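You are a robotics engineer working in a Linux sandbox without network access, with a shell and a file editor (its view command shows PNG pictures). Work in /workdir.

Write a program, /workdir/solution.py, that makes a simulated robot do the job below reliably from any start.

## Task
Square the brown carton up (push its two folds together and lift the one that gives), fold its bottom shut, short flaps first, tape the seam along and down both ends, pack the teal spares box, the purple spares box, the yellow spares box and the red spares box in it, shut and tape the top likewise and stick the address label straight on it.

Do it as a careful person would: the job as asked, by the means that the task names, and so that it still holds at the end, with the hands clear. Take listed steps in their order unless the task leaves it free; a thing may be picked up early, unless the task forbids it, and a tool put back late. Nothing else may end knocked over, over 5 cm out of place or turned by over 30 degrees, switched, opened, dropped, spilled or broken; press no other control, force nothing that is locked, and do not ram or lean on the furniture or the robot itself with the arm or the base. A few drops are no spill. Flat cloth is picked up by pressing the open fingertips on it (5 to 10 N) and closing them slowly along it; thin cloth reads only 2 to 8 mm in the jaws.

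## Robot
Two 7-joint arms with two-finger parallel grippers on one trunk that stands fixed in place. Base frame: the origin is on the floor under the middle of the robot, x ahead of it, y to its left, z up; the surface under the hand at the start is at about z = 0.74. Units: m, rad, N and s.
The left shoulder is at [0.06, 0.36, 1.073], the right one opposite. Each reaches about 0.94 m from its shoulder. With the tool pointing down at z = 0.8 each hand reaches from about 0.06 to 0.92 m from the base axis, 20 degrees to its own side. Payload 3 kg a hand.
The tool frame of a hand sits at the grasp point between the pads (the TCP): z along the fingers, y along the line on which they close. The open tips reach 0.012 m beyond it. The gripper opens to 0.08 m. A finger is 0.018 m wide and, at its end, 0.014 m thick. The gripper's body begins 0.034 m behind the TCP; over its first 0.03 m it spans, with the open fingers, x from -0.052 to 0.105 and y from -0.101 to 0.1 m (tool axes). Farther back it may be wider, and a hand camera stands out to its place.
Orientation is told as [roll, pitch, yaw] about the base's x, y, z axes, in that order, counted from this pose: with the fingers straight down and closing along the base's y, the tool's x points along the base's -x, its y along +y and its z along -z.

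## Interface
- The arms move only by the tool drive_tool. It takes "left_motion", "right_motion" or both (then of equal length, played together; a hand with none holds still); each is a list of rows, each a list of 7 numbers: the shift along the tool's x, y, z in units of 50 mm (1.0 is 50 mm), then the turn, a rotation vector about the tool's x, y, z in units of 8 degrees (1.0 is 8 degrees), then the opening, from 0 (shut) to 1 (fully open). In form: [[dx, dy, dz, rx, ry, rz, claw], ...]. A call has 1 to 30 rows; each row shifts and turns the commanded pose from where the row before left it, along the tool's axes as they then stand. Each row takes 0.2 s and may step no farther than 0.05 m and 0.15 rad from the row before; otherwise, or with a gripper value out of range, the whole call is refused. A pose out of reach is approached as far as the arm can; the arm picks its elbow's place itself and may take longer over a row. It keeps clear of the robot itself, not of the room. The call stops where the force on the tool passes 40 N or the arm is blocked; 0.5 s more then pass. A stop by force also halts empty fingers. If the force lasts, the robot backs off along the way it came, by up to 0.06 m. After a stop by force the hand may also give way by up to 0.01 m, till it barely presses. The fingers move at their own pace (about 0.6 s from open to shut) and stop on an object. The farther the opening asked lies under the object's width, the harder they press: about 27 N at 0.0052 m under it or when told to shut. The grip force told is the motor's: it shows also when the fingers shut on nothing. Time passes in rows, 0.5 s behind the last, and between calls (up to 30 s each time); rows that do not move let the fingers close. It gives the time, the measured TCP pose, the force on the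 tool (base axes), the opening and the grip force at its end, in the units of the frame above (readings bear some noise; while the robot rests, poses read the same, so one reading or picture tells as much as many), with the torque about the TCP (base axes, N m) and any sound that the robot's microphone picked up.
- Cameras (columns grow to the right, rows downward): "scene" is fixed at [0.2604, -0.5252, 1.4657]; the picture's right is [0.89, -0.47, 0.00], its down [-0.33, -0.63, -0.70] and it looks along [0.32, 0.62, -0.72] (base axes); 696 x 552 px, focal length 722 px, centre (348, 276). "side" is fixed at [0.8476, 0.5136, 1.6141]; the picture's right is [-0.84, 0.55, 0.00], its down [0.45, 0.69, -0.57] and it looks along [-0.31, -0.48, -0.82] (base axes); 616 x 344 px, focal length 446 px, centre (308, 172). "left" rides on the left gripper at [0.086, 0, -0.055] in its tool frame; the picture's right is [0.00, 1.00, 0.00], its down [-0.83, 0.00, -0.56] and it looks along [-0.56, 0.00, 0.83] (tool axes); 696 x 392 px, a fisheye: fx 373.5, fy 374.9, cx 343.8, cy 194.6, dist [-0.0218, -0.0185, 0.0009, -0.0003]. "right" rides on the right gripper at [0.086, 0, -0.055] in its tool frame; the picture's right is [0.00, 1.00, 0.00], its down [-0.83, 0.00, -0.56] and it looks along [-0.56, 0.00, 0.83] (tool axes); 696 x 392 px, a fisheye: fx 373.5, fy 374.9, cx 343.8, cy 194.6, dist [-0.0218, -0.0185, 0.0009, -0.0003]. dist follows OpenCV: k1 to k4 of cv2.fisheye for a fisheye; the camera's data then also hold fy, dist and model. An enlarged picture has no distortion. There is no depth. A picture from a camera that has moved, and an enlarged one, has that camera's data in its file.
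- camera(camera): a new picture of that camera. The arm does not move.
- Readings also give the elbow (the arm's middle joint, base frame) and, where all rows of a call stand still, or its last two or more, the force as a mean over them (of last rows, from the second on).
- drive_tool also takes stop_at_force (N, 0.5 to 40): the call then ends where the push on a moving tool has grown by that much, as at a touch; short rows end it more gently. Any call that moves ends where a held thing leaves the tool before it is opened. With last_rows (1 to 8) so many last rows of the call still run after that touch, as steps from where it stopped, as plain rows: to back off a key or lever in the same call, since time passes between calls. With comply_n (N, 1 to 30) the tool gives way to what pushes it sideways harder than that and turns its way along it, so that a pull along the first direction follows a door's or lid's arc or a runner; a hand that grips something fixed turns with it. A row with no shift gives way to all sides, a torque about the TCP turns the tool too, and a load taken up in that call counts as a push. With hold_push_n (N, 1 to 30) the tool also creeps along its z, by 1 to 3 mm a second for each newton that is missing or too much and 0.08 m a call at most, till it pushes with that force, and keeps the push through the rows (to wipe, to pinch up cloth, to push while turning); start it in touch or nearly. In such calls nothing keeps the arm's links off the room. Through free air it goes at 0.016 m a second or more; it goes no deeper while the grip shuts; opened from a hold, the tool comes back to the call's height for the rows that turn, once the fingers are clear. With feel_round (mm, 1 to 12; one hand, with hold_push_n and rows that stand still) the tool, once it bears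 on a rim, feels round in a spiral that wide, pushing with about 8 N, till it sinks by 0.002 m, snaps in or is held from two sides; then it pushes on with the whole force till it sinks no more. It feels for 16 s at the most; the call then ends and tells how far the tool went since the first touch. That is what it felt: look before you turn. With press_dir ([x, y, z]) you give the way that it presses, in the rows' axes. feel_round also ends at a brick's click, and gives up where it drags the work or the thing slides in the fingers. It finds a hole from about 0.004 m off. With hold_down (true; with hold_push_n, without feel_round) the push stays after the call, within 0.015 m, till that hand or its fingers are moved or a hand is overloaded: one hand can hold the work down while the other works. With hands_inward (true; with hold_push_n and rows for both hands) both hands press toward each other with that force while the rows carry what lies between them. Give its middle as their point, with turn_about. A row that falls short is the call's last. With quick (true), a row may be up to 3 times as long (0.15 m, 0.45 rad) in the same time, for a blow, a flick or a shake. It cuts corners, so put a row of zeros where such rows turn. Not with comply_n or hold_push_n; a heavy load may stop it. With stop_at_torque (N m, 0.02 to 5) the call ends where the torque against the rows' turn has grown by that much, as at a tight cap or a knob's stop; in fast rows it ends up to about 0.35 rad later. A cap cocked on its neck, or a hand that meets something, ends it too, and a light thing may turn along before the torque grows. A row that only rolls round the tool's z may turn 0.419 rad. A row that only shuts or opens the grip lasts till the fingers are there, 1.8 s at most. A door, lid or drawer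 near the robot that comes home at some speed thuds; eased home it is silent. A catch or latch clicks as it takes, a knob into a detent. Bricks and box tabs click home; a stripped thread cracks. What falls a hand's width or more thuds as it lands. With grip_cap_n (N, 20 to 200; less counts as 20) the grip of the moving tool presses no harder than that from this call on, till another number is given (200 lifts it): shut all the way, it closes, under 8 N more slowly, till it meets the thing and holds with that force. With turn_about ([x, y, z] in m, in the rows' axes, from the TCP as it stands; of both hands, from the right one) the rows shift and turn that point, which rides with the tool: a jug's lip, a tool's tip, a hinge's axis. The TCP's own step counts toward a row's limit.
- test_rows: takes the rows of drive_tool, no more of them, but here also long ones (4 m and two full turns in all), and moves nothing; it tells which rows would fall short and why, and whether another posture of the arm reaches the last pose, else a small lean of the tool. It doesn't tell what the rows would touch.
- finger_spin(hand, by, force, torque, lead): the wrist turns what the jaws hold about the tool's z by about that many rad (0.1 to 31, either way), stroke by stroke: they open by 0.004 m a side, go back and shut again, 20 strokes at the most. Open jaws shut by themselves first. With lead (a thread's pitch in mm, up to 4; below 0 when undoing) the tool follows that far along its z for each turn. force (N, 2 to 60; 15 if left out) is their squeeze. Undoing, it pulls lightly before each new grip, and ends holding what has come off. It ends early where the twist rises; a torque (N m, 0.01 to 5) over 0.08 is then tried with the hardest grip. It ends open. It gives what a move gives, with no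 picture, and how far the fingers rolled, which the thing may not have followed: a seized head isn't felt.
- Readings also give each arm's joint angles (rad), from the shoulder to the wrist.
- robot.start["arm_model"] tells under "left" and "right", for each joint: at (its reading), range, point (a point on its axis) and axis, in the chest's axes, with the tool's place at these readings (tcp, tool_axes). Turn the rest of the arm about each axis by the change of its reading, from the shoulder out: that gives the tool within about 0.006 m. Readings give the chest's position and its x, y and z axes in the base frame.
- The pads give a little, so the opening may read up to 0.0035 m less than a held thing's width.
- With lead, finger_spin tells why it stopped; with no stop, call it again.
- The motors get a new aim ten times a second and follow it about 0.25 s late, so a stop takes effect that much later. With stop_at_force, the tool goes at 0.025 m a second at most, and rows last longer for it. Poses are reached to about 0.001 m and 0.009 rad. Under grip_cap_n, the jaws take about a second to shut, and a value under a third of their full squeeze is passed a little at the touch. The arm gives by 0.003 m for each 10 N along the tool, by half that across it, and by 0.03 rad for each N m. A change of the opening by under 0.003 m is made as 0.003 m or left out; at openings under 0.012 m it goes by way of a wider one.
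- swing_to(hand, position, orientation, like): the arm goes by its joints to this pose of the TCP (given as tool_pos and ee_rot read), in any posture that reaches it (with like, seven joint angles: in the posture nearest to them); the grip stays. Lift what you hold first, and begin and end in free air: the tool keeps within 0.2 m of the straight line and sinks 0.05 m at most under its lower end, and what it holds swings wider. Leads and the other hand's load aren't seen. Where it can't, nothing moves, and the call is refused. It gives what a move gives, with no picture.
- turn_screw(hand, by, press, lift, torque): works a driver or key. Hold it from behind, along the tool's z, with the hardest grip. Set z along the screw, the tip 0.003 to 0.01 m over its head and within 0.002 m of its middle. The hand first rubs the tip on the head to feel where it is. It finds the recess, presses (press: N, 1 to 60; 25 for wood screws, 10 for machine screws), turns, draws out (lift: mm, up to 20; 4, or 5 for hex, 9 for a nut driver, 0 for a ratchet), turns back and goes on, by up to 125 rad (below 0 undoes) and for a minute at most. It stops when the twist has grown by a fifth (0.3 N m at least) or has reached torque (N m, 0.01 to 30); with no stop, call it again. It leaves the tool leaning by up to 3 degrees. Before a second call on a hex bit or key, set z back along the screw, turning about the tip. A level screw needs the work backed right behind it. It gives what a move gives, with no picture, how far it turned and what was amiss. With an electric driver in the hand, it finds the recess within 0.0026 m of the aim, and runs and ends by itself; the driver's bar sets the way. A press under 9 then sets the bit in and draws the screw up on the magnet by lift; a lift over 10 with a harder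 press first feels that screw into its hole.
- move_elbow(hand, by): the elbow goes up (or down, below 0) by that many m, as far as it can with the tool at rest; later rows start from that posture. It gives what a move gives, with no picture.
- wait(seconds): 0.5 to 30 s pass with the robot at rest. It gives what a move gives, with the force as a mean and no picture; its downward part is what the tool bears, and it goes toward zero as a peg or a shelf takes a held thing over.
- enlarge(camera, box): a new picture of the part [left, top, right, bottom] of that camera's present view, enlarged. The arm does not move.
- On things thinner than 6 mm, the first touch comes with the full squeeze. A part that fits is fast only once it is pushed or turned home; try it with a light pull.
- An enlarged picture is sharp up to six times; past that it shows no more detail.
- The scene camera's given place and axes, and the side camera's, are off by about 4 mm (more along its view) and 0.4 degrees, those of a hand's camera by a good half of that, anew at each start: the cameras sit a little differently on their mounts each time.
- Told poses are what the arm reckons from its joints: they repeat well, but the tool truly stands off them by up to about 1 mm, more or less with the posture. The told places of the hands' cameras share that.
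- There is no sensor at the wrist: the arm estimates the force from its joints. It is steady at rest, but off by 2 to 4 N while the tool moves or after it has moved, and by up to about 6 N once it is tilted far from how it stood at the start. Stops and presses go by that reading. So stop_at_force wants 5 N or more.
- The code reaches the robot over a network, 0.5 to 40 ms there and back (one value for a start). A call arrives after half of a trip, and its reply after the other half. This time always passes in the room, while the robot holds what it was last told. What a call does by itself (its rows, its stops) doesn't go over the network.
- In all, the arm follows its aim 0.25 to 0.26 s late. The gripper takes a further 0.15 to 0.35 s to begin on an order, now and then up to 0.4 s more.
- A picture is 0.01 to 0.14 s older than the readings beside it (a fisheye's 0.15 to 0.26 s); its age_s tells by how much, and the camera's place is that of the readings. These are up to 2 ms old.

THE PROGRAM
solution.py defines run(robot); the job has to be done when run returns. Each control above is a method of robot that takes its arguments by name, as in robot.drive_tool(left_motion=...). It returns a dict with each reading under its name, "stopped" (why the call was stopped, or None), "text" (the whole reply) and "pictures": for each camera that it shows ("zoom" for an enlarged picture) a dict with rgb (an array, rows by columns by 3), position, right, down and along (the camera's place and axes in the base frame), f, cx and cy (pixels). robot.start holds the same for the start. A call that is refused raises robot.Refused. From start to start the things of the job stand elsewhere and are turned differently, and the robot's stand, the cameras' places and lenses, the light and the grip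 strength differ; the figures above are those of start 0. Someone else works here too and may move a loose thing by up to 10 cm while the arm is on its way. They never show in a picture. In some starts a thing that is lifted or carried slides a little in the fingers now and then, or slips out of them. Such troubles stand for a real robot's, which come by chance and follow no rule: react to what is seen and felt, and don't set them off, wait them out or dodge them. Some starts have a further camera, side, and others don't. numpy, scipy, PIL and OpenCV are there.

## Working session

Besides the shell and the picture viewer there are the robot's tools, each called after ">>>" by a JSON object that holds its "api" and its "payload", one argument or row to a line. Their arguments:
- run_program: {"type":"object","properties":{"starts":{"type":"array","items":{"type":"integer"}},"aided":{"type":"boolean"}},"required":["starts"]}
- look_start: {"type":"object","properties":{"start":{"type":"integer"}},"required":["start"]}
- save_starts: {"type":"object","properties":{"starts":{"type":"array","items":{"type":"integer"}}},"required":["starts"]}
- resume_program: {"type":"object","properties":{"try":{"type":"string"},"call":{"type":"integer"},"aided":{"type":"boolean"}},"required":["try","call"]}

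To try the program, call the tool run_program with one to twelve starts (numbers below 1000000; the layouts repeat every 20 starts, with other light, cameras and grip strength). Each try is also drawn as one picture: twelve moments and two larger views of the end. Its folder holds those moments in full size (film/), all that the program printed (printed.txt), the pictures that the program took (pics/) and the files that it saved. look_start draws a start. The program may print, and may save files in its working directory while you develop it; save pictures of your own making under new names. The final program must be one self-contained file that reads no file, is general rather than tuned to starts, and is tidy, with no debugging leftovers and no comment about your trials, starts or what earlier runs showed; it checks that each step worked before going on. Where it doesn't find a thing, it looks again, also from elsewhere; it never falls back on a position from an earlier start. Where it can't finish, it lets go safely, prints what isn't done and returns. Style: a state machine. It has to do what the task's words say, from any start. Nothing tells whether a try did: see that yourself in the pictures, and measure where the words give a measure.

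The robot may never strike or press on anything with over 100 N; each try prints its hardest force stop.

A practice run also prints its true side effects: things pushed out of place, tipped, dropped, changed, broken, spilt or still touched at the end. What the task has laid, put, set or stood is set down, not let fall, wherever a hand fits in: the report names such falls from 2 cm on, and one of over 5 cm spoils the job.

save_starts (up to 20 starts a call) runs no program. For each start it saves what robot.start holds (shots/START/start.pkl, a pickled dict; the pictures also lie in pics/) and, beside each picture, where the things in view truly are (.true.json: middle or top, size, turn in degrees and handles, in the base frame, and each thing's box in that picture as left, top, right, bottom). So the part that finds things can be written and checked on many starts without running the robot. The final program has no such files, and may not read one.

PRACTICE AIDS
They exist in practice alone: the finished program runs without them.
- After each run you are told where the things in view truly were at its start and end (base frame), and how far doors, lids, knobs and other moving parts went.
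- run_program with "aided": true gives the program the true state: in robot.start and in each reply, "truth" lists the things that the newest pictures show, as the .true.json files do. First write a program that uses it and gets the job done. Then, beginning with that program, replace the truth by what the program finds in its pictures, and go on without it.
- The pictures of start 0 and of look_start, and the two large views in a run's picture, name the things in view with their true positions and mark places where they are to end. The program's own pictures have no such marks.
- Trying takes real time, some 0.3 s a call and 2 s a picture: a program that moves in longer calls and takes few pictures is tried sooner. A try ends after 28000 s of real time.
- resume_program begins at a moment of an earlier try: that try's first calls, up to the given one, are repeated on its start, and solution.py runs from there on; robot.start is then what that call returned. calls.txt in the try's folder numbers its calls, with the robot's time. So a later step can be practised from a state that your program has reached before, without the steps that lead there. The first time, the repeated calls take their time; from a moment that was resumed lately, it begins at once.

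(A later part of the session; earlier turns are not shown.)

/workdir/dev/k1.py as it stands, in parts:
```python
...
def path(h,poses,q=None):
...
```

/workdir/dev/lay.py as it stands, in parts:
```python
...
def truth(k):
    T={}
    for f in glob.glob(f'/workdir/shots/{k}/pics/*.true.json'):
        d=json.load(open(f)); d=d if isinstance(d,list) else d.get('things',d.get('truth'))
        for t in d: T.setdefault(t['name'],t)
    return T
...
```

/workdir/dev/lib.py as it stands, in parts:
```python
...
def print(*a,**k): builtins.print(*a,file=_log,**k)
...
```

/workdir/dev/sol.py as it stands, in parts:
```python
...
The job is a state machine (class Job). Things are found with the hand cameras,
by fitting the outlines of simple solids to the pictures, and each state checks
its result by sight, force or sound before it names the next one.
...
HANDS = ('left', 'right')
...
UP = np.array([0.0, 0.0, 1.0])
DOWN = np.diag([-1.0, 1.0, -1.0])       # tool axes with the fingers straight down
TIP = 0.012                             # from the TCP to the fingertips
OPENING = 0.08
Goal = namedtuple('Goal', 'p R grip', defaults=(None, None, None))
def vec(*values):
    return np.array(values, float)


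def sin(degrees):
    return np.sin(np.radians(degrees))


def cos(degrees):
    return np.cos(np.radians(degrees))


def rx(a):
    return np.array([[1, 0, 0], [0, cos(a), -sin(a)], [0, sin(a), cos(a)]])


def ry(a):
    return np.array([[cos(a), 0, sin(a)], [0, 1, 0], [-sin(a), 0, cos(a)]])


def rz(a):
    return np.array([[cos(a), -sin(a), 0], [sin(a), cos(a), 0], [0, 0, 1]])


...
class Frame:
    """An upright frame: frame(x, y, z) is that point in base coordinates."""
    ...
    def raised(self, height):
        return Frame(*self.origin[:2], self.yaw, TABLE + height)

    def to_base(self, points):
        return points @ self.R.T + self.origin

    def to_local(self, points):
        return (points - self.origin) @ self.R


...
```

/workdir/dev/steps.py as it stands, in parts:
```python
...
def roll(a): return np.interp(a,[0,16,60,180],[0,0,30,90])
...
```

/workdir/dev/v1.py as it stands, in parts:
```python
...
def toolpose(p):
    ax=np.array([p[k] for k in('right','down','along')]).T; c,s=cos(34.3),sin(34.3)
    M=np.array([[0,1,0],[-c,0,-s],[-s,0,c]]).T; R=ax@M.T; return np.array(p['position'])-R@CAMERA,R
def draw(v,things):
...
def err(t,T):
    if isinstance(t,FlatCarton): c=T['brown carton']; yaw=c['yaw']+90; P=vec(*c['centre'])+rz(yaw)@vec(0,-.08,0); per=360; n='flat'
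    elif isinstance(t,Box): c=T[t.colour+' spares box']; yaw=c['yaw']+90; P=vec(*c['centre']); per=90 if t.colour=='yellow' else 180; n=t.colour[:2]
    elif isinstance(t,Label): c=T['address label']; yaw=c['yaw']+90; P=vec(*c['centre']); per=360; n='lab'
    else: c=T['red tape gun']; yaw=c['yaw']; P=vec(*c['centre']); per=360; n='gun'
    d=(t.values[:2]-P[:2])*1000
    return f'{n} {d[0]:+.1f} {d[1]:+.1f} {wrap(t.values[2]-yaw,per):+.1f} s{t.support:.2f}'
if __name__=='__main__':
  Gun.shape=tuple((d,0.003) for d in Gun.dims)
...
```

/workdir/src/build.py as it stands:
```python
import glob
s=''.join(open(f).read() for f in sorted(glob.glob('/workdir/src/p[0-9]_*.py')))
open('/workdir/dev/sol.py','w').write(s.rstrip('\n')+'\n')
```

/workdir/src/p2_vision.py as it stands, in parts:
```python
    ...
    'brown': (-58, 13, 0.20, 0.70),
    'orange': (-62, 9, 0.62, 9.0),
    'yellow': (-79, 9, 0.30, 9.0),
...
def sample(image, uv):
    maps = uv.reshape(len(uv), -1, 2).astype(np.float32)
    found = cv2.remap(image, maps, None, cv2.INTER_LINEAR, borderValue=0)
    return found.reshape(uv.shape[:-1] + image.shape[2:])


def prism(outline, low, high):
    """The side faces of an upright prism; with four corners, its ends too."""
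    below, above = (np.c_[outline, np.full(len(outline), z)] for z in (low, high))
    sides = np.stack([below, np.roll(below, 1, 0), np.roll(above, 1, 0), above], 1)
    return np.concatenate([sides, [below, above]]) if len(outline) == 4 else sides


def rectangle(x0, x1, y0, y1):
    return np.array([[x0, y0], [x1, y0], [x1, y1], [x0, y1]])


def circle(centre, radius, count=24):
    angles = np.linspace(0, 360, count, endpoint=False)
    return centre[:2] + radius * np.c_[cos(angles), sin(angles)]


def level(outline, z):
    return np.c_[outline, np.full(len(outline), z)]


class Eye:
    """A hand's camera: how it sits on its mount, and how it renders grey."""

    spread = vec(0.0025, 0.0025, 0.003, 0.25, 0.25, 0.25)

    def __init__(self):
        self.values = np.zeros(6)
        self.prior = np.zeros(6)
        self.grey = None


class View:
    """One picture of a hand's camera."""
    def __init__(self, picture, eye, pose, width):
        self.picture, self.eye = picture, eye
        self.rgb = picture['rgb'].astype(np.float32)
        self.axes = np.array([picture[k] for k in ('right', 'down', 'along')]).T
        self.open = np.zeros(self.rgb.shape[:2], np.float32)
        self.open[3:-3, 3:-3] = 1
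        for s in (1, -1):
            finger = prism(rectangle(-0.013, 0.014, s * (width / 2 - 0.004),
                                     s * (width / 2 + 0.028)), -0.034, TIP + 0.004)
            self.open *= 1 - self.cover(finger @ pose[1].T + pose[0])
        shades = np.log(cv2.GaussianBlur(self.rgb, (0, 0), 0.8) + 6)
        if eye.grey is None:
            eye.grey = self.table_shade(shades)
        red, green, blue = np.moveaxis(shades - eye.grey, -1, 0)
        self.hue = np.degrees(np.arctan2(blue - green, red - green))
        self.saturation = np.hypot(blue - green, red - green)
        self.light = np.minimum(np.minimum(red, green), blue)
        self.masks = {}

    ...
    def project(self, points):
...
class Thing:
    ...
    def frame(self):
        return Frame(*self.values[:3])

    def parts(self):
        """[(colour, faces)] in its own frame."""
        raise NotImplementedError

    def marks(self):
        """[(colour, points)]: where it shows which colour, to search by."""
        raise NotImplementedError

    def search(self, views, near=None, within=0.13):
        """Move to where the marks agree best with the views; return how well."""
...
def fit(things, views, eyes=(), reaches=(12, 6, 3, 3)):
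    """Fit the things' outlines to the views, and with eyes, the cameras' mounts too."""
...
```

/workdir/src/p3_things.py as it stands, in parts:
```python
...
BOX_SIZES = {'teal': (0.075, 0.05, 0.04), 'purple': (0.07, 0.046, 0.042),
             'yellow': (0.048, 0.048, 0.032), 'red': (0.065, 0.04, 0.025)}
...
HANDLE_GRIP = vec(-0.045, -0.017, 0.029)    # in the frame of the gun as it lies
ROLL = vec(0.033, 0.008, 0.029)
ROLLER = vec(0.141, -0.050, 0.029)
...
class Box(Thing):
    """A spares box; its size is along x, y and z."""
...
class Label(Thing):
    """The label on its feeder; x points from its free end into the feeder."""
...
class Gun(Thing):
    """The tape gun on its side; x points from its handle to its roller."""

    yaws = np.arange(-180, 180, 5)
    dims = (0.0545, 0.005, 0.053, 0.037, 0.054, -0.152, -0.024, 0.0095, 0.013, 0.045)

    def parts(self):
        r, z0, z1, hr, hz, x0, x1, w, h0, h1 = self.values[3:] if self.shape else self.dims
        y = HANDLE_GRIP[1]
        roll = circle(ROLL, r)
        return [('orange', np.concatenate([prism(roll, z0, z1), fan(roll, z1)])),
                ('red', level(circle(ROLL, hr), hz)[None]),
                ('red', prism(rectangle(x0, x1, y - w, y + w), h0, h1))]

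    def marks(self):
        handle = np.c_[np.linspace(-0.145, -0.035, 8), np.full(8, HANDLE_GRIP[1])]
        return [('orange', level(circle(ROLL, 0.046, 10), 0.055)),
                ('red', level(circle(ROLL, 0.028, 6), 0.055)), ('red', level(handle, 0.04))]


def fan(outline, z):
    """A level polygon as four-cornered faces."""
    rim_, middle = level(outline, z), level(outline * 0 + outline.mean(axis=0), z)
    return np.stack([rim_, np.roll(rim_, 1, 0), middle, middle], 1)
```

View /workdir/v/m.png

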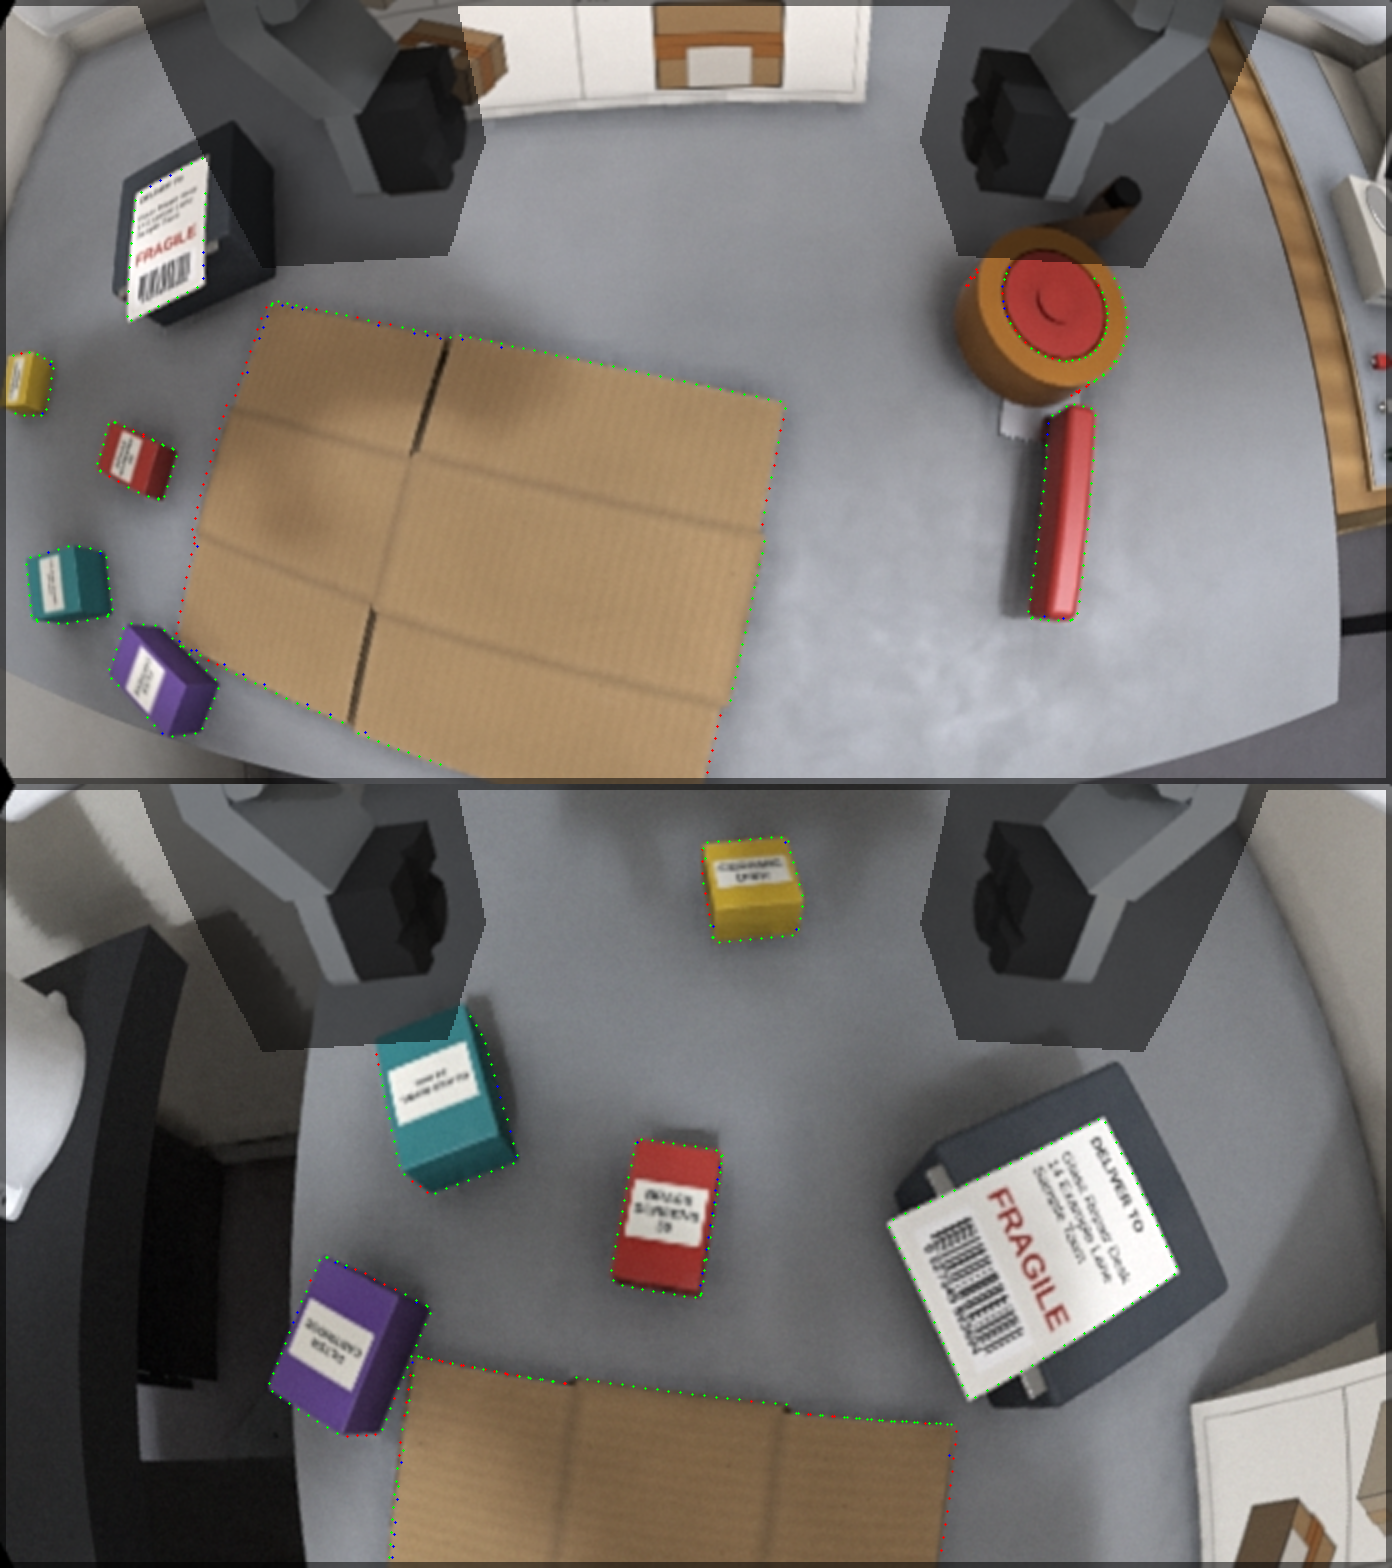

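```bash
cd /workdir; python3 - <<'EOF'
import re
s=open('src/p3_things.py').read()
s=s.replace("ROLL = vec(0.033, 0.008, 0.029)","ROLL = vec(0.037, 0.008, 0.029)")
a=s.index("    dims = (0.0545"); b=s.index("    def marks(self):\n        handle")
s=s[:a].rstrip('\n')+'''

    def parts(self):
        y = HANDLE_GRIP[1]
        return [('orange', prism(circle(ROLL, 0.0542), 0.005, 0.0535)),
                ('red', level(circle(ROLL, 0.0382), 0.0535)[None]),
                ('red', prism(rectangle(-0.1522, -0.0225, y - 0.009, y + 0.009), 0.0135, 0.0457))]

'''+s[b:]
s=s[:s.index("def fan(")]
open('src/p3_things.py','w').write(s)
s=open('src/p2_vision.py').read()
a=s.index("def prism("); b=s.index("def rectangle(")
s=s[:a]+'''def level(outline, z):
    return np.c_[outline, np.full(len(outline), z)]


def prism(outline, low, high):
    """The faces of an upright prism, each with four corners."""
    below, above = level(outline, low), level(outline, high)
    sides = np.stack([below, np.roll(below, 1, 0), np.roll(above, 1, 0), above], 1)
    top = [above[[k, k + 1, -k - 2, -k - 1]] for k in range(len(above) // 2 - 1)]
    return np.concatenate([sides, top])


'''+s[b:]
s=s.replace('''def level(outline, z):
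    return np.c_[outline, np.full(len(outline), z)]


class Eye''','class Eye')
s=s.replace("""            finger = prism(rectangle(-0.013, 0.014, s * (width / 2 - 0.004),
                                     s * (width / 2 + 0.028)), -0.034, TIP + 0.004)
""","""            finger = prism(rectangle(-0.012, 0.011, s * (width / 2 - 0.003),
                                     s * (width / 2 + 0.028)), -0.034, TIP + 0.002)
            finger[..., 1] -= s * 0.01 * (abs(finger[..., 1]) > width / 2) * (finger[..., 2] > 0)
""")
s=s.replace("'orange': (-62, 9, 0.62, 9.0)","'orange': (-60, 12, 0.47, 9.0)")
open('src/p2_vision.py','w').write(s)
EOF
python3 src/build.py; cat > dev/v2.py <<'EOF'
from v1 import *
class FC(FlatCarton):
    shape=((0.1915,.002),(0.1315,.002),(0.188,.002),(0.1275,.002),(0.0105,.002),(0.012,.002),(0.009,.002),(0.0035,.001),(0.188,.002))
    def parts(s):
        w,lx,ly,sx,z0,z1,z2,z3,ly2=s.values[3:]
        panels = [(0.0505, -w,w, z0), (lx, -ly, 0.027, z1),(sx, 0.033, ly2, z2), (lx, -0.027, ly2, z3)]
        return [('brown', np.array([level(rectangle(-x, x, y0, y1), z) for x, y0, y1, z in panels]))]
for k in (1,2,4,9,15):
    pics,T=pickle.load(open(f'runs/071_start{k}/survey.pkl','rb')); T={**truth(k),**T}
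    eyes={h:Eye() for h in HANDS}; views=[View(p,eyes[h],toolpose(p),.08) for h,p in pics]
    things=[FC(),Label(),Gun()]+[Box(c,s) for c,s in BOX_SIZES.items()]
    sc=[t.search(views,*((vec(.57,.3),.36) if isinstance(t,Box) else ())) for t in things]
    fit(things,views,eyes.values(),(12,8,5,3,3)); print('  fit',' | '.join(err(t,T) for t in things))
    print('  ',*[np.round(e.values*[1e3,1e3,1e3,1,1,1],2) for e in eyes.values()],things[0].values[3:])
EOF
python3 dev/v2.py
```

```text
  fit flat +0.8 +0.4 -0.2 s0.96 | lab +0.3 +0.7 -0.2 s1.00 | gun +1.7 -0.6 -0.0 s0.84 | te +0.0 +0.0 +0.1 s0.98 | pu +0.7 +0.1 -0.4 s0.93 | ye +0.8 +0.7 -0.1 s0.98 | re +0.2 +0.1 +0.4 s0.99
   [-0.21 -0.22  1.3  -0.17 -0.04 -0.48] [-2.61  1.39  1.11 -0.02  0.49 -0.23] [0.1929 0.1315 0.1878 0.1305 0.0081 0.0141 0.0072 0.0055 0.1867]
  fit flat +0.5 +0.3 +0.2 s0.89 | lab +1.1 +0.5 +0.4 s1.00 | gun +0.3 +0.4 +0.1 s0.89 | te -0.1 -0.1 -0.1 s0.93 | pu +0.7 +0.7 +0.6 s0.95 | ye -0.5 +0.5 -0.4 s0.98 | re -0.1 -0.5 +0.5 s0.95
   [ 1.55  0.51 -3.34 -0.33  0.27 -0.16] [-1.07 -0.82  2.34 -0.57  0.02 -0.45] [0.1931 0.1312 0.1867 0.1301 0.0059 0.0133 0.0077 0.0048 0.1871]
  fit flat +0.2 +0.4 -0.1 s0.96 | lab +0.4 +1.1 +0.1 s1.00 | gun -0.2 +0.5 +0.5 s0.87 | te -0.8 -0.2 +0.7 s0.98 | pu -0.3 -0.0 -0.1 s0.94 | ye +0.1 +0.6 -0.9 s1.00 | re -0.0 +0.1 -0.2 s0.99
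   [ 0.69 -0.42  2.9  -0.07  0.23  0.11] [ 2.2  -1.82 -3.42  0.1   0.07 -0.05] [0.1914 0.1312 0.1868 0.1298 0.0091 0.014  0.0071 0.0042 0.187 ]
  fit flat +0.0 -1.8 -0.2 s0.93 | lab +0.2 -0.5 +0.5 s0.97 | gun -0.5 -0.2 +0.7 s0.80 | te -0.8 -1.8 +0.8 s0.93 | pu +0.3 -2.0 +0.9 s0.86 | ye -0.0 -1.9 +0.2 s0.81 | re -0.9 -1.4 +0.8 s0.98
   [-0.29 -1.44  1.56 -0.44  0.44 -0.28] [ 0.65 -0.07 -0.41 -0.02  0.47  0.07] [0.1914 0.131  0.1857 0.1297 0.0084 0.0141 0.0072 0.0043 0.1879]
  fit flat -0.0 -0.5 -0.4 s0.94 | lab +0.3 +0.1 +0.3 s1.00 | gun +1.3 +2.2 +0.7 s0.86 | te +0.5 -0.7 +0.0 s0.96 | pu -0.6 -0.7 +0.5 s0.95 | ye -0.1 -1.4 -0.0 s0.94 | re -0.5 -1.1 +0.2 s0.93
   [ 1.01  0.94 -1.96  0.01  0.45  0.01] [ 1.79  0.62  3.8  -0.22 -0.18  0.13] [0.1928 0.1311 0.1861 0.1302 0.0048 0.0133 0.0069 0.0053 0.187 ]
```

```bash
cd /workdir/src; cat > p3_things.py <<'EOF'
# -------------------------------------------------------------------- things

HALF_LENGTH, HALF_WIDTH = 0.112, 0.082  # to the middle of the carton's boards
HALF_HEIGHT = 0.0515                    # to the hinges of the long flaps
SHORT_DROP = 0.004                      # the short flaps are hinged this much lower
FLAP = 0.08
SKIN = 0.00175                          # half the thickness of the board
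BOX_SIZES = {'teal': (0.075, 0.05, 0.04), 'purple': (0.07, 0.046, 0.042),
             'red': (0.065, 0.04, 0.025), 'yellow': (0.048, 0.048, 0.032)}
LABEL_LENGTH, LABEL_WIDTH = 0.114, 0.076
FEEDER_HEIGHT = 0.075
HANDLE = vec(-0.045, -0.017, 0.029)     # these four in the frame of the lying gun
ROLL = vec(0.037, 0.008, 0.029)
ROLLER = vec(0.141, -0.050, 0.029)
BLADE = vec(0.130, -0.0245, 0.029)
ROLLER_RADIUS = 0.0125


def rim(x, y, z, count=3):
    """Points along the sides of a level rectangle with half sizes x and y."""
    corners = rectangle(-x, x, -y, y)
    steps = np.arange(count)[:, None, None] / count
    return level((corners + steps * (np.roll(corners, 1, 0) - corners)).reshape(-1, 2), z)


class FlatCarton(Thing):
    """The carton as it comes; its folds lie at y = +-0.19."""

    yaws = np.arange(-60, 61, 3)
    blocks = [(-0.132, 0.132, -0.192, 0.192, 0.013)]

    def parts(self):
        panels = [(0.0505, -0.192, 0.192, 0.008), (0.1313, -0.187, 0.027, 0.0135),
                  (0.13, 0.033, 0.187, 0.007), (0.1313, -0.027, 0.187, 0.005)]
        return [('brown', np.array([level(rectangle(-x, x, y0, y1), z)
                                    for x, y0, y1, z in panels]))]

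    def marks(self):
        return [('brown', rim(0.122, 0.182, 0.01, 8))]


class Carton(Thing):
    """The squared carton, standing or lying with its working end towards the robot.

    Its further values are its skew and how far the four flaps of that end
    (two short, two long) are folded in. The other end is shut or stands open.
    """

    yaws = np.arange(-90, 90, 3)

    def __init__(self, frame, lying, shut, short=0.0, long=0.0, loose=10.0):
        self.lying, self.shut = lying, shut
        self.shape = [(0.0, 4.0)] + [(angle, loose) for angle in (short, short, long, long)]
        super().__init__(*frame.origin[:2], frame.yaw)
        self.below = HALF_HEIGHT + (0.002 if shut else FLAP)
        self.middle = HALF_LENGTH + SKIN if lying else self.below
        above = HALF_HEIGHT + SKIN + FLAP * cos(min(short, long))
        x, y = HALF_LENGTH + SKIN, HALF_WIDTH + SKIN - FLAP * sin(min(long, 0))
        self.blocks = [(-above, self.below, -y, y, 2 * x) if lying
                       else (-x, x, -y, y, self.below + above)]

    @property
    def skew(self):
        return self.values[3]

    @property
    def flaps(self):
        return self.values[4:]

    @property
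    def top(self):
        """The frame in the middle of the upper end, at the long flaps' hinges."""
        return self.frame.raised(self.middle + HALF_HEIGHT)

    def placed(self, points):
        if self.lying:
            points = points @ ry(-90).T
            points[..., 1] += (points[..., 2] + self.middle) * np.tan(np.radians(self.skew))
        else:
            points = points + points[..., 1:2] * vec(np.tan(np.radians(self.skew)), 0, 0)
        return points + self.middle * UP

    def parts(self):
        faces = []
        for k, out in enumerate((vec(1, 0, 0), vec(-1, 0, 0), vec(0, 1, 0), vec(0, -1, 0))):
            away, half = (HALF_LENGTH, HALF_WIDTH) if k < 2 else (HALF_WIDTH, HALF_LENGTH)
            hinge, along = HALF_HEIGHT - SHORT_DROP * (k < 2), np.cross(UP, out)
            outer, wide, narrow = out * (away + SKIN), along * (half + SKIN), along * (half - 0.004)
            strips = [(outer - hinge * UP, 2 * hinge * UP, wide),
                      (outer + hinge * UP,
                       FLAP * (UP * cos(self.flaps[k]) - out * sin(self.flaps[k])), narrow)]
            if not self.shut:
                strips.append((outer - hinge * UP, -FLAP * UP, narrow))
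            faces += [[a - w, a + w, a + run + w, a + run - w] for a, run, w in strips]
        return [('brown', self.placed(np.array(faces)))]

    def marks(self):
        x, y = HALF_LENGTH - 0.004, HALF_WIDTH - 0.004
        heights = [0.006 - self.below, 0.0, HALF_HEIGHT - 0.006]
        if abs(self.flaps).max() < 20:
            heights.append(HALF_HEIGHT + FLAP - 0.015)
        return [('brown', self.placed(np.concatenate([rim(x, y, z, 2) for z in heights])))]


class Box(Thing):
    """A spares box; its size is along x, y and z."""

    yaws = np.arange(-90, 90, 10)

    def __init__(self, colour, size):
        super().__init__()
        self.colour, self.size = colour, vec(*size)
        x, y, z = size
        self.blocks = [(-x / 2, x / 2, -y / 2, y / 2, z)]

    def parts(self):
        *sides, height = self.blocks[0]
        return [(self.colour, prism(rectangle(*sides), 0, height))]

    def marks(self):
        x, y, z = self.size
        return [(self.colour, rim(x / 2 - 0.005, y / 2 - 0.003, z - 0.004))]


class Label(Thing):
    """The label on its feeder; x points from its free end into the feeder."""

    yaws = np.arange(-180, 180, 6)
    blocks = [(-0.04, 0.086, -0.06, 0.06, FEEDER_HEIGHT),
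              (-0.057, 0.0, -0.038, 0.038, FEEDER_HEIGHT)]

    def parts(self):
        x, y = LABEL_LENGTH / 2, LABEL_WIDTH / 2
        return [('white', level(rectangle(-x, x, -y, y), FEEDER_HEIGHT)[None])]

    def marks(self):
        around = [(x, y) for x in (-0.01, 0.02, 0.05, 0.075) for y in (-0.048, 0.048)]
        around += [(0.072, y) for y in (-0.025, 0, 0.025)]
        return [('white', rim(0.051, 0.033, FEEDER_HEIGHT)),
                ('dark', level(np.array(around), FEEDER_HEIGHT))]


class Gun(Thing):
    """The tape gun on its side; x points from its handle to its roller."""

    yaws = np.arange(-180, 180, 5)
    blocks = [(-0.153, -0.02, -0.028, -0.006, 0.046), (-0.017, 0.091, -0.022, 0.038, 0.058),
              (0.007, 0.067, -0.046, 0.062, 0.058), (0.09, 0.154, -0.063, 0.0, 0.058)]

    def parts(self):
        y = HANDLE[1]
        return [('orange', prism(circle(ROLL, 0.0542), 0.005, 0.0535)),
                ('red', level(circle(ROLL, 0.0382), 0.0535)[None]),
                ('red', prism(rectangle(-0.1522, -0.0225, y - 0.009, y + 0.009), 0.0135, 0.0457))]

    def marks(self):
        handle = np.c_[np.linspace(-0.145, -0.035, 8), np.full(8, HANDLE[1])]
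        return [('orange', level(circle(ROLL, 0.046, 10), 0.055)),
                ('red', level(circle(ROLL, 0.028, 6), 0.055)), ('red', level(handle, 0.04))]


EOF
cat > p4_poses.py <<'EOF'
# ------------------------------------------------------------ room for a hand

def lattice(x, y, z):
    return np.stack(np.meshgrid(x, y, z), -1).reshape(-1, 3)


HAND_BODY = np.concatenate([
    lattice((-0.022, 0, 0.022), np.linspace(-0.101, 0.101, 11), (-0.034, -0.07, -0.105)),
    lattice((-0.052, -0.035, 0.035), (-0.03, 0, 0.03), (-0.036, -0.07, -0.105)),
    lattice((0.06, 0.085, 0.11), (-0.015, 0.015), (-0.043, -0.081)),
    *[level(circle(vec(0, 0), 0.048, 10), z) for z in (-0.13, -0.16, -0.19, -0.22, -0.25)]])


def hand_points(goals):
    """Points on a hand's surface at each of these goals."""
    clouds = []
    for p, R, grip in goals:
        fingers = [(x, s * (grip * OPENING / 2 + y), z) for x in (-0.009, 0.009) for s in (1, -1)
                   for y, z in ((0, TIP), (0.014, TIP), (0.018, -0.008), (0.026, -0.025))]
        clouds.append(np.concatenate([HAND_BODY, fingers]) @ R.T + p)
    return np.concatenate(clouds)


def body_points(thing):
    """Points that fill a thing's lower part."""
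    return thing.frame.to_base(np.concatenate([
        lattice(np.linspace(x0, x1, int((x1 - x0) / 0.02) + 2),
                np.linspace(y0, y1, int((y1 - y0) / 0.02) + 2), [0.005, min(height, 0.08)])
        for x0, x1, y0, y1, height in thing.blocks]))


def clearance(points, things):
    """The least distance from the points to the things; below 0 inside one."""
    least = 1.0
    for thing in things:
        local = thing.frame.to_local(points)
        for x0, x1, y0, y1, height in thing.blocks:
            outside = np.maximum(vec(x0, y0, -1) - local, local - vec(x1, y1, height))
            distance = np.linalg.norm(np.maximum(outside, 0), axis=1)
            least = min(least, (distance + np.minimum(outside.max(axis=1), 0)).min())
    return least


def swept(pairs):
    return hand_points([goal for pair in pairs for goal in pair])


# --------------------------------------------------------- poses of the hands

FINGER_EDGE = vec(0.009, 0.0, TIP)      # the fingertips' edge on the camera's side


def pair(goal_of, *args):
    """The goals of both hands; goal_of takes +1 for the left one, -1 for the right."""
    return goal_of(1, *args), goal_of(-1, *args)


def leaning(s, lean, twist):
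    """Tool axes leaning out to side s; twist 90 has the camera inside, -90 outside."""
    return rx(-s * lean) @ rz(s * twist) @ DOWN


def on_fold(s, flat, angle, roll, corner, sink):
    """Fingertips on a fold, with the walls opened to angle and the long one raised by roll."""
    own, other = (roll, angle - roll) if s > 0 else (angle - roll, roll)
    length, under = (0.22, 0.002) if s > 0 else (0.16, 0.007 + sink)
    squeeze = np.interp(angle, [2, 8, 20, 40, 70], [0.013, 0.011, 0.004, 0.002, 0.001])
    R = flat.R @ leaning(s, np.clip(other - 28, 0, 52), 90)
    y = corner + s * (length * cos(own) + 2 * SKIN * sin(max(own, other)) - squeeze)
    z = 2 * SKIN * max(cos(own), cos(other)) + length * sin(own)
    return Goal(flat(0, y, z) - R @ (FINGER_EDGE - under * UP), R, 0.6)


OVERBEND = 131                          # the creases give only when bent well past square
LYING_CORNER = 0.09


def squaring_approach(flat):
    def beside(s, gap, height):
        goal = on_fold(s, flat, 2, 0, -0.03, 0)
        return goal._replace(p=goal.p + flat.R @ vec(0, s * (0.013 + gap), height))
    return [pair(beside, *place) for place in ((0.008, 0.12), (0.008, 0.03), (0.004, 0.0))]


def squaring_arc(flat, angles):
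    return [pair(on_fold, flat, angle, np.interp(angle, [16, 60, 180], [0, 30, 90]),
                 np.interp(angle, [40, 70, 130], [-0.03, -0.005, LYING_CORNER]),
                 np.interp(angle, [60, OVERBEND], [0, 0.003])) for angle in angles]


def squaring_lay_down(flat):
    pairs = []
    for u in np.linspace(0, 1, 26)[1:]:
        angle = np.interp(u, [0, 0.4, 1], [OVERBEND, 108, 93])
        short = np.interp(u, [0, 0.4, 1], [OVERBEND / 2, 45, 12])
        pairs.append(pair(on_fold, flat, angle, angle - short, LYING_CORNER, 0.003))
    return pairs


def squaring_release(flat):
    left, right = squaring_lay_down(flat)[-1]
    return [(left._replace(p=flat(0, y, z) - left.R @ FINGER_EDGE),
             right._replace(p=right.p + flat.R @ vec(0, -away, up)))
            for y, z, away, up in ((0.082, 0.2225, 0.04, 0.0), (0.1, 0.226, 0.04, 0.01),
                                   (0.11, 0.25, 0.04, 0.08))]


class Turn:
    """A quarter turn of the carton between both hands, near side up."""

    def __init__(self, grip, swing, slope=12.0, late=0.0):
        self.grip = grip                # the fingertips' x and z from the walls' middle
        self.swing, self.slope = swing, slope
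        self.late = late                # the share of the turn that keeps the first yaw

    def hold(self, s, middle, yaw, turned, gap):
        axes = rz(yaw) @ ry(turned)
        R = axes @ ry(self.swing) @ leaning(s, 90 - self.slope, 90)
        tips = middle + axes @ vec(self.grip[0], s * (HALF_WIDTH + SKIN + gap), self.grip[1])
        return Goal(tips - R @ FINGER_EDGE, R, 1.0)

    def at(self, carton, turned, gap, above=0.0):
        middle = carton.frame(z=carton.middle + above)
        return pair(self.hold, middle, carton.frame.yaw, turned, gap)

    def carry(self, start, end, gap):
        pairs = []
        for u in np.linspace(0, 1, 19):
            middle = start.frame() + u * (end.frame() - start.frame())
            middle[2] += 0.012 + end.middle * sin(90 * u) + start.middle * cos(90 * u)
            yaw = np.interp(u, [self.late, 1], [start.frame.yaw, end.frame.yaw])
            pairs.append(pair(self.hold, middle, yaw, 90 * u, gap))
        return pairs

    def sweep(self, start, end):
        return swept([self.at(start, 0, 0.025), self.at(start, 0, 0), *self.carry(start, end, 0)[::3],
                      self.at(end, 90, 0), self.at(end, 90, 0.025)])


STAND_UP = Turn((0.0, 0.008), -45)
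LAY_DOWN = Turn((-0.045, 0.0), -35)
SET_UPRIGHT = Turn((-0.035, 0.045), -90, slope=15, late=0.6)


def on_flap(hinge, out, angle, radius, R, face, gap, grip):
    """Fingertips on a flap folded in by angle; face +1 is its outer face, -1 its inner."""
    along = UP * cos(angle) - out * sin(angle)
    normal = face * (out * cos(angle) + UP * sin(angle))
    stand = 0.009 * abs(normal @ R[:, 0]) + (0.014 + grip * OPENING / 2) * abs(normal @ R[:, 1])
    return Goal(hinge + radius * along + (SKIN + stand + gap) * normal - TIP * R[:, 2], R, grip)


def on_short_flap(s, top, angle, gap=0.0, above=0.0):
    R = top.R @ (ry(4) @ rz(-123) if s > 0 else ry(-10) @ rz(57)) @ DOWN
    radius = np.interp(angle, [0, 90, 130, 160], [0.06, 0.05, 0.04, 0.036])
    return on_flap(top(s * HALF_LENGTH, 0, above - SHORT_DROP), top.R @ vec(s, 0, 0),
                   angle, radius, R, 1, gap, 0.0)


def on_long_flap(s, top, angle, gap=0.0, above=0.0):
    R = top.R @ leaning(s, np.interp(angle, [0, 90], [35, 28]), -90)
    radius = np.interp(angle, [-20, 0, 90], [0.065, 0.058, 0.05])
    return on_flap(top(0, s * HALF_WIDTH, above), top.R @ vec(0, s, 0),
                   angle, radius, R, 1, gap, 1.0)


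def in_long_flap(s, top, angle, gap=0.0, above=0.0):
    return on_flap(top(0, s * HALF_WIDTH, above), top.R @ vec(0, s, 0),
                   angle, 0.06, top.R @ leaning(s, 15, -90), -1, gap, 1.0)


def on_handle(gun, above=0.0, grip=0.7):
    return Goal(gun.frame(*HANDLE) + above * UP, gun.frame.R @ DOWN, grip)


def gun_at(top, x, z, slant, y=0.0, point=ROLLER):
    """The goal that puts a point of the held gun over the seam; slant 0 has it hanging."""
    ahead, up = top.R @ vec(sin(slant), 0, -cos(slant)), top.R @ vec(cos(slant), 0, sin(slant))
    arm = point - HANDLE
    return Goal(top(x, y, z) - arm[0] * ahead - arm[1] * up,
                np.stack([-ahead, up, -np.cross(ahead, up)], 1), 0.0)


def pinching(yaw, steep):
    """Tool axes that point along yaw, steep below level, and close over and under."""
    return rz(yaw) @ ry(steep - 90) @ rz(-90) @ DOWN


def label_pinch(label):
    """The way onto the label's free end: the lower finger slips under it and lifts it."""
    R = pinching(label.frame.yaw, 60)
    end, ahead = label.frame(-LABEL_LENGTH / 2, 0, FEEDER_HEIGHT), label.frame.R[:, 0]
    under = end + 0.004 * ahead - 0.011 * UP + 0.022 * (ahead * sin(60) + UP * cos(60))
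    under = under - TIP * R[:, 2]
    places = (under - 0.006 * ahead - 0.05 * R[:, 2], under - 0.006 * ahead, under,
              end + 0.042 * ahead - 0.034 * R[:, 2] + 0.003 * UP)
    return [Goal(place, R, 0.55) for place in places]


EOF
python3 build.py; cd ..; cat > dev/lay2.py <<'EOF'
from v1 import *
import os
def layout(k):
    T=truth(k); c=T['brown carton']; yaw=c['yaw']+90; P=vec(*c['centre'])+rz(yaw)@vec(0,-.08,0); flat=FlatCarton(P[0],P[1],yaw)
    boxes={}
    for n,s in BOX_SIZES.items():
        t=T.get(n+' spares box')
        if t: b=Box(n,s); b.values[:]=*t['centre'][:2],t['yaw']+90; boxes[n]=b
    t=T['address label']; lab=Label(*t['centre'][:2],t['yaw']+90)
    f=f'/workdir/dev/gun{k}.npy'
    if not os.path.exists(f):
        st=pickle.load(open(f'/workdir/shots/{k}/start.pkl','rb')); p=st['pictures']['right']; v=[View(p,Eye(),toolpose(p),.08)]
        g=Gun(); sc=g.search(v); fit([g],v); print('gun',k,round(sc,2),round(g.support,2),g.values); np.save(f,g.values)
    return flat,boxes,lab,Gun(*np.load(f))
if __name__=='__main__':
  for k in range(20):
    flat,boxes,lab,gun=layout(k); F=flat.frame
    sq=swept(squaring_approach(F)+squaring_arc(F,np.linspace(2,131,14))+squaring_lay_down(F)[::4]+squaring_release(F))
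    ly=Carton(Frame(*F(0,0.002)[:2],F.yaw),True,False)
    s=f'{k:2d} sq: fe {clearance(sq,[lab])*1e3:4.0f} gun {clearance(sq,[gun])*1e3:4.0f} bx {[int(clearance(sq,[b])*1e3) for b in boxes.values()]}'
    for y in (-0.05,-0.09,-0.13):
        W=Frame(.535,y,27); up=Carton(W,False,False); l2=Carton(Frame(.535,y,8),True,True); ur=Carton(W,False,True,0,-15)
        sw=[STAND_UP.sweep(ly,up),np.concatenate([LAY_DOWN.sweep(up,l2),SET_UPRIGHT.sweep(l2,ur)])]
        s+=f' | {y}: fe {[int(clearance(p,[lab])*1e3) for p in sw]} gun {[int(clearance(p,[gun])*1e3) for p in sw]} {int(clearance(hand_points([on_handle(gun)]),[up])*1e3)}'
    print(s.replace(', ',' '))
EOF
python3 dev/lay2.py
```

```text
gun 0 0.94 0.81 [ 0.5405 -0.3219 22.7493]
 0 sq: fe   64 gun   -8 bx [150 11 60 71] | -0.05: fe [120 82] gun [8 0] 78 | -0.09: fe [120 102] gun [8 0] 39 | -0.13: fe [120 110] gun [0 -7] 4
gun 1 0.94 0.96 [ 0.6125 -0.4236 12.4307]
 1 sq: fe   61 gun   16 bx [8 7 110 37] | -0.05: fe [119 117] gun [36 49] 188 | -0.09: fe [119 128] gun [36 34] 151 | -0.13: fe [119 147] gun [30 15] 114
gun 2 0.87 0.84 [ 0.6575 -0.4275  6.1698]
 2 sq: fe    5 gun   -8 bx [26 6 91 186] | -0.05: fe [66 64] gun [9 43] 205 | -0.09: fe [66 76] gun [9 28] 170 | -0.13: fe [66 89] gun [9 19] 134
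gun 3 0.95 0.91 [ 0.6043 -0.4456 10.1695]
 3 sq: fe   44 gun   13 bx [16 169 69 147] | -0.05: fe [87 80] gun [42 56] 205 | -0.09: fe [87 91] gun [42 45] 166 | -0.13: fe [87 113] gun [42 30] 129
gun 4 0.89 0.89 [  0.6163  -0.419  -12.3493]
 4 sq: fe   -5 gun   94 bx [58 25 22 178] | -0.05: fe [56 51] gun [65 51] 174 | -0.09: fe [56 65] gun [51 37] 138 | -0.13: fe [56 78] gun [35 23] 103
gun 5 0.69 0.92 [ 0.6154 -0.469  74.9641]
 5 sq: fe   57 gun   47 bx [115 18 99 17] | -0.05: fe [97 51] gun [40 36] 298 | -0.09: fe [106 65] gun [36 20] 259 | -0.13: fe [106 83] gun [25 1] 220
gun 6 0.95 0.97 [ 0.7011 -0.4625  4.7315]
 6 sq: fe  131 gun   76 bx [257 132 127 38] | -0.05: fe [127 86] gun [62 53] 256 | -0.09: fe [131 85] gun [56 39] 220 | -0.13: fe [144 95] gun [50 28] 184
gun 7 0.91 0.92 [ 0.5443 -0.4231 17.2359]
 7 sq: fe   84 gun   59 bx [132 27 63 183] | -0.05: fe [97 52] gun [42 50] 175 | -0.09: fe [104 58] gun [42 15] 135 | -0.13: fe [117 70] gun [42 0] 96
gun 8 0.92 0.95 [ 0.5747 -0.3124 17.7321]
 8 sq: fe   31 gun   62 bx [21 63 190 51] | -0.05: fe [21 128] gun [23 4] 77 | -0.09: fe [21 147] gun [9 -7] 39 | -0.13: fe [21 174] gun [-2 -15] 3
gun 9 0.96 0.91 [ 0.5462 -0.4586 13.4098]
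 9 sq: fe    3 gun   19 bx [204 6 185 99] | -0.05: fe [-14 -17] gun [54 56] 208 | -0.09: fe [-3 -6] gun [54 47] 169 | -0.13: fe [5 -1] gun [54 15] 130
gun 10 0.94 0.95 [ 0.6315 -0.4758 -3.5721]
10 sq: fe   17 gun   96 bx [171 5 48 86] | -0.05: fe [63 100] gun [81 63] 233 | -0.09: fe [63 100] gun [65 52] 197 | -0.13: fe [63 112] gun [53 38] 161
gun 11 0.87 0.95 [ 0.6204 -0.4263 10.7906]
11 sq: fe   14 gun   44 bx [7 16 170 101] | -0.05: fe [71 72] gun [56 49] 192 | -0.09: fe [71 85] gun [49 32] 155 | -0.13: fe [71 108] gun [33 19] 119
gun 12 0.95 0.9 [ 0.5516 -0.4426 10.1772]
12 sq: fe   44 gun    9 bx [27 41 168 200] | -0.05: fe [81 35] gun [40 55] 192 | -0.09: fe [87 52] gun [40 36] 153 | -0.13: fe [87 73] gun [40 19] 113
gun 13 0.83 0.76 [ 0.5531 -0.4396 10.3152]
13 sq: fe  -13 gun   41 bx [73 85 112 143] | -0.05: fe [7 35] gun [51 55] 189 | -0.09: fe [7 52] gun [51 34] 150 | -0.13: fe [7 73] gun [51 17] 110
gun 14 0.96 0.82 [ 0.6007 -0.4383 29.8436]
14 sq: fe  117 gun  -10 bx [94 204 102 3] | -0.05: fe [113 124] gun [20 41] 211 | -0.09: fe [113 135] gun [20 31] 174 | -0.13: fe [113 155] gun [20 15] 137
gun 15 0.76 0.76 [ 0.6159 -0.3886 -0.4453]
15 sq: fe   24 gun  -24 bx [8 92 184 155] | -0.05: fe [37 26] gun [-11 38] 149 | -0.09: fe [37 43] gun [-11 22] 113 | -0.13: fe [37 63] gun [-11 1] 77
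gun 16 0.93 0.95 [ 0.6136 -0.3643 17.64  ]
16 sq: fe   82 gun   46 bx [30 24 42 160] | -0.05: fe [29 59] gun [40 25] 138 | -0.09: fe [29 76] gun [27 1] 102 | -0.13: fe [29 89] gun [12 -7] 66
gun 17 0.93 0.91 [ 0.706  -0.4587  2.9459]
17 sq: fe  134 gun  105 bx [18 115 102 119] | -0.05: fe [155 108] gun [64 52] 253 | -0.09: fe [168 120] gun [55 38] 218 | -0.13: fe [185 142] gun [51 27] 182
gun 18 0.71 0.85 [ 0.6768 -0.4267 -9.4936]
18 sq: fe   70 gun  -10 bx [22 137 25 106] | -0.05: fe [62 92] gun [18 44] 208 | -0.09: fe [62 104] gun [18 32] 173 | -0.13: fe [62 117] gun [18 19] 137
gun 19 0.86 0.79 [ 0.604  -0.4362 10.3442]
19 sq: fe   44 gun    3 bx [171 22 65 38] | -0.05: fe [87 80] gun [38 54] 196 | -0.09: fe [87 91] gun [38 41] 157 | -0.13: fe [87 113] gun [38 24] 120
```

```bash
cd /workdir; cat > dev/v3.py <<'EOF'
from v1 import *
tiles=[]
for k in (1,2,4,9,15,0,8,16,17,6):
    if k in (1,2,4,9,15): pics=[p for h,p in pickle.load(open(f'runs/071_start{k}/survey.pkl','rb'))[0]][:4]
    else: st=pickle.load(open(f'shots/{k}/start.pkl','rb')); pics=[st['pictures'][h] for h in HANDS]
    X,Y=np.meshgrid(np.arange(1.0,0.25,-.0027),np.arange(.8,-.8,-.0027),indexing='ij'); P=np.dstack([X,Y,0*X+.74]); acc=0;w=1e-9
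    for p in pics:
        v=View(p,Eye(),toolpose(p),.08); uv=v.project(P); ww=sample(v.open,uv)/np.linalg.norm(P-p['position'],axis=-1)**12; acc=acc+sample(v.rgb,uv)*ww[...,None]; w=w+ww
    im=(acc/w[...,None]).astype(np.uint8)[...,::-1].copy()
    for y in np.arange(-.7,.71,.1): u=int((.8-y)/.0027); cv2.line(im,(u,262),(u,278),(0,255,255)); cv2.putText(im,f'{y*10:.0f}',(u-6,258),0,.35,(0,255,255))
    for x in np.arange(.3,1,.1): v=int((1-x)/.0027); cv2.line(im,(0,v),(10,v),(0,255,255)); cv2.putText(im,f'{x*10:.0f}',(12,v+4),0,.35,(0,255,255))
    cv2.putText(im,str(k),(30,16),0,.6,(0,255,0)); tiles.append(im)
cv2.imwrite('v/m.png',np.vstack([np.hstack(tiles[i:i+2]) for i in range(0,10,2)]))
EOF
python3 dev/v3.py
```

```text
(no output)
```

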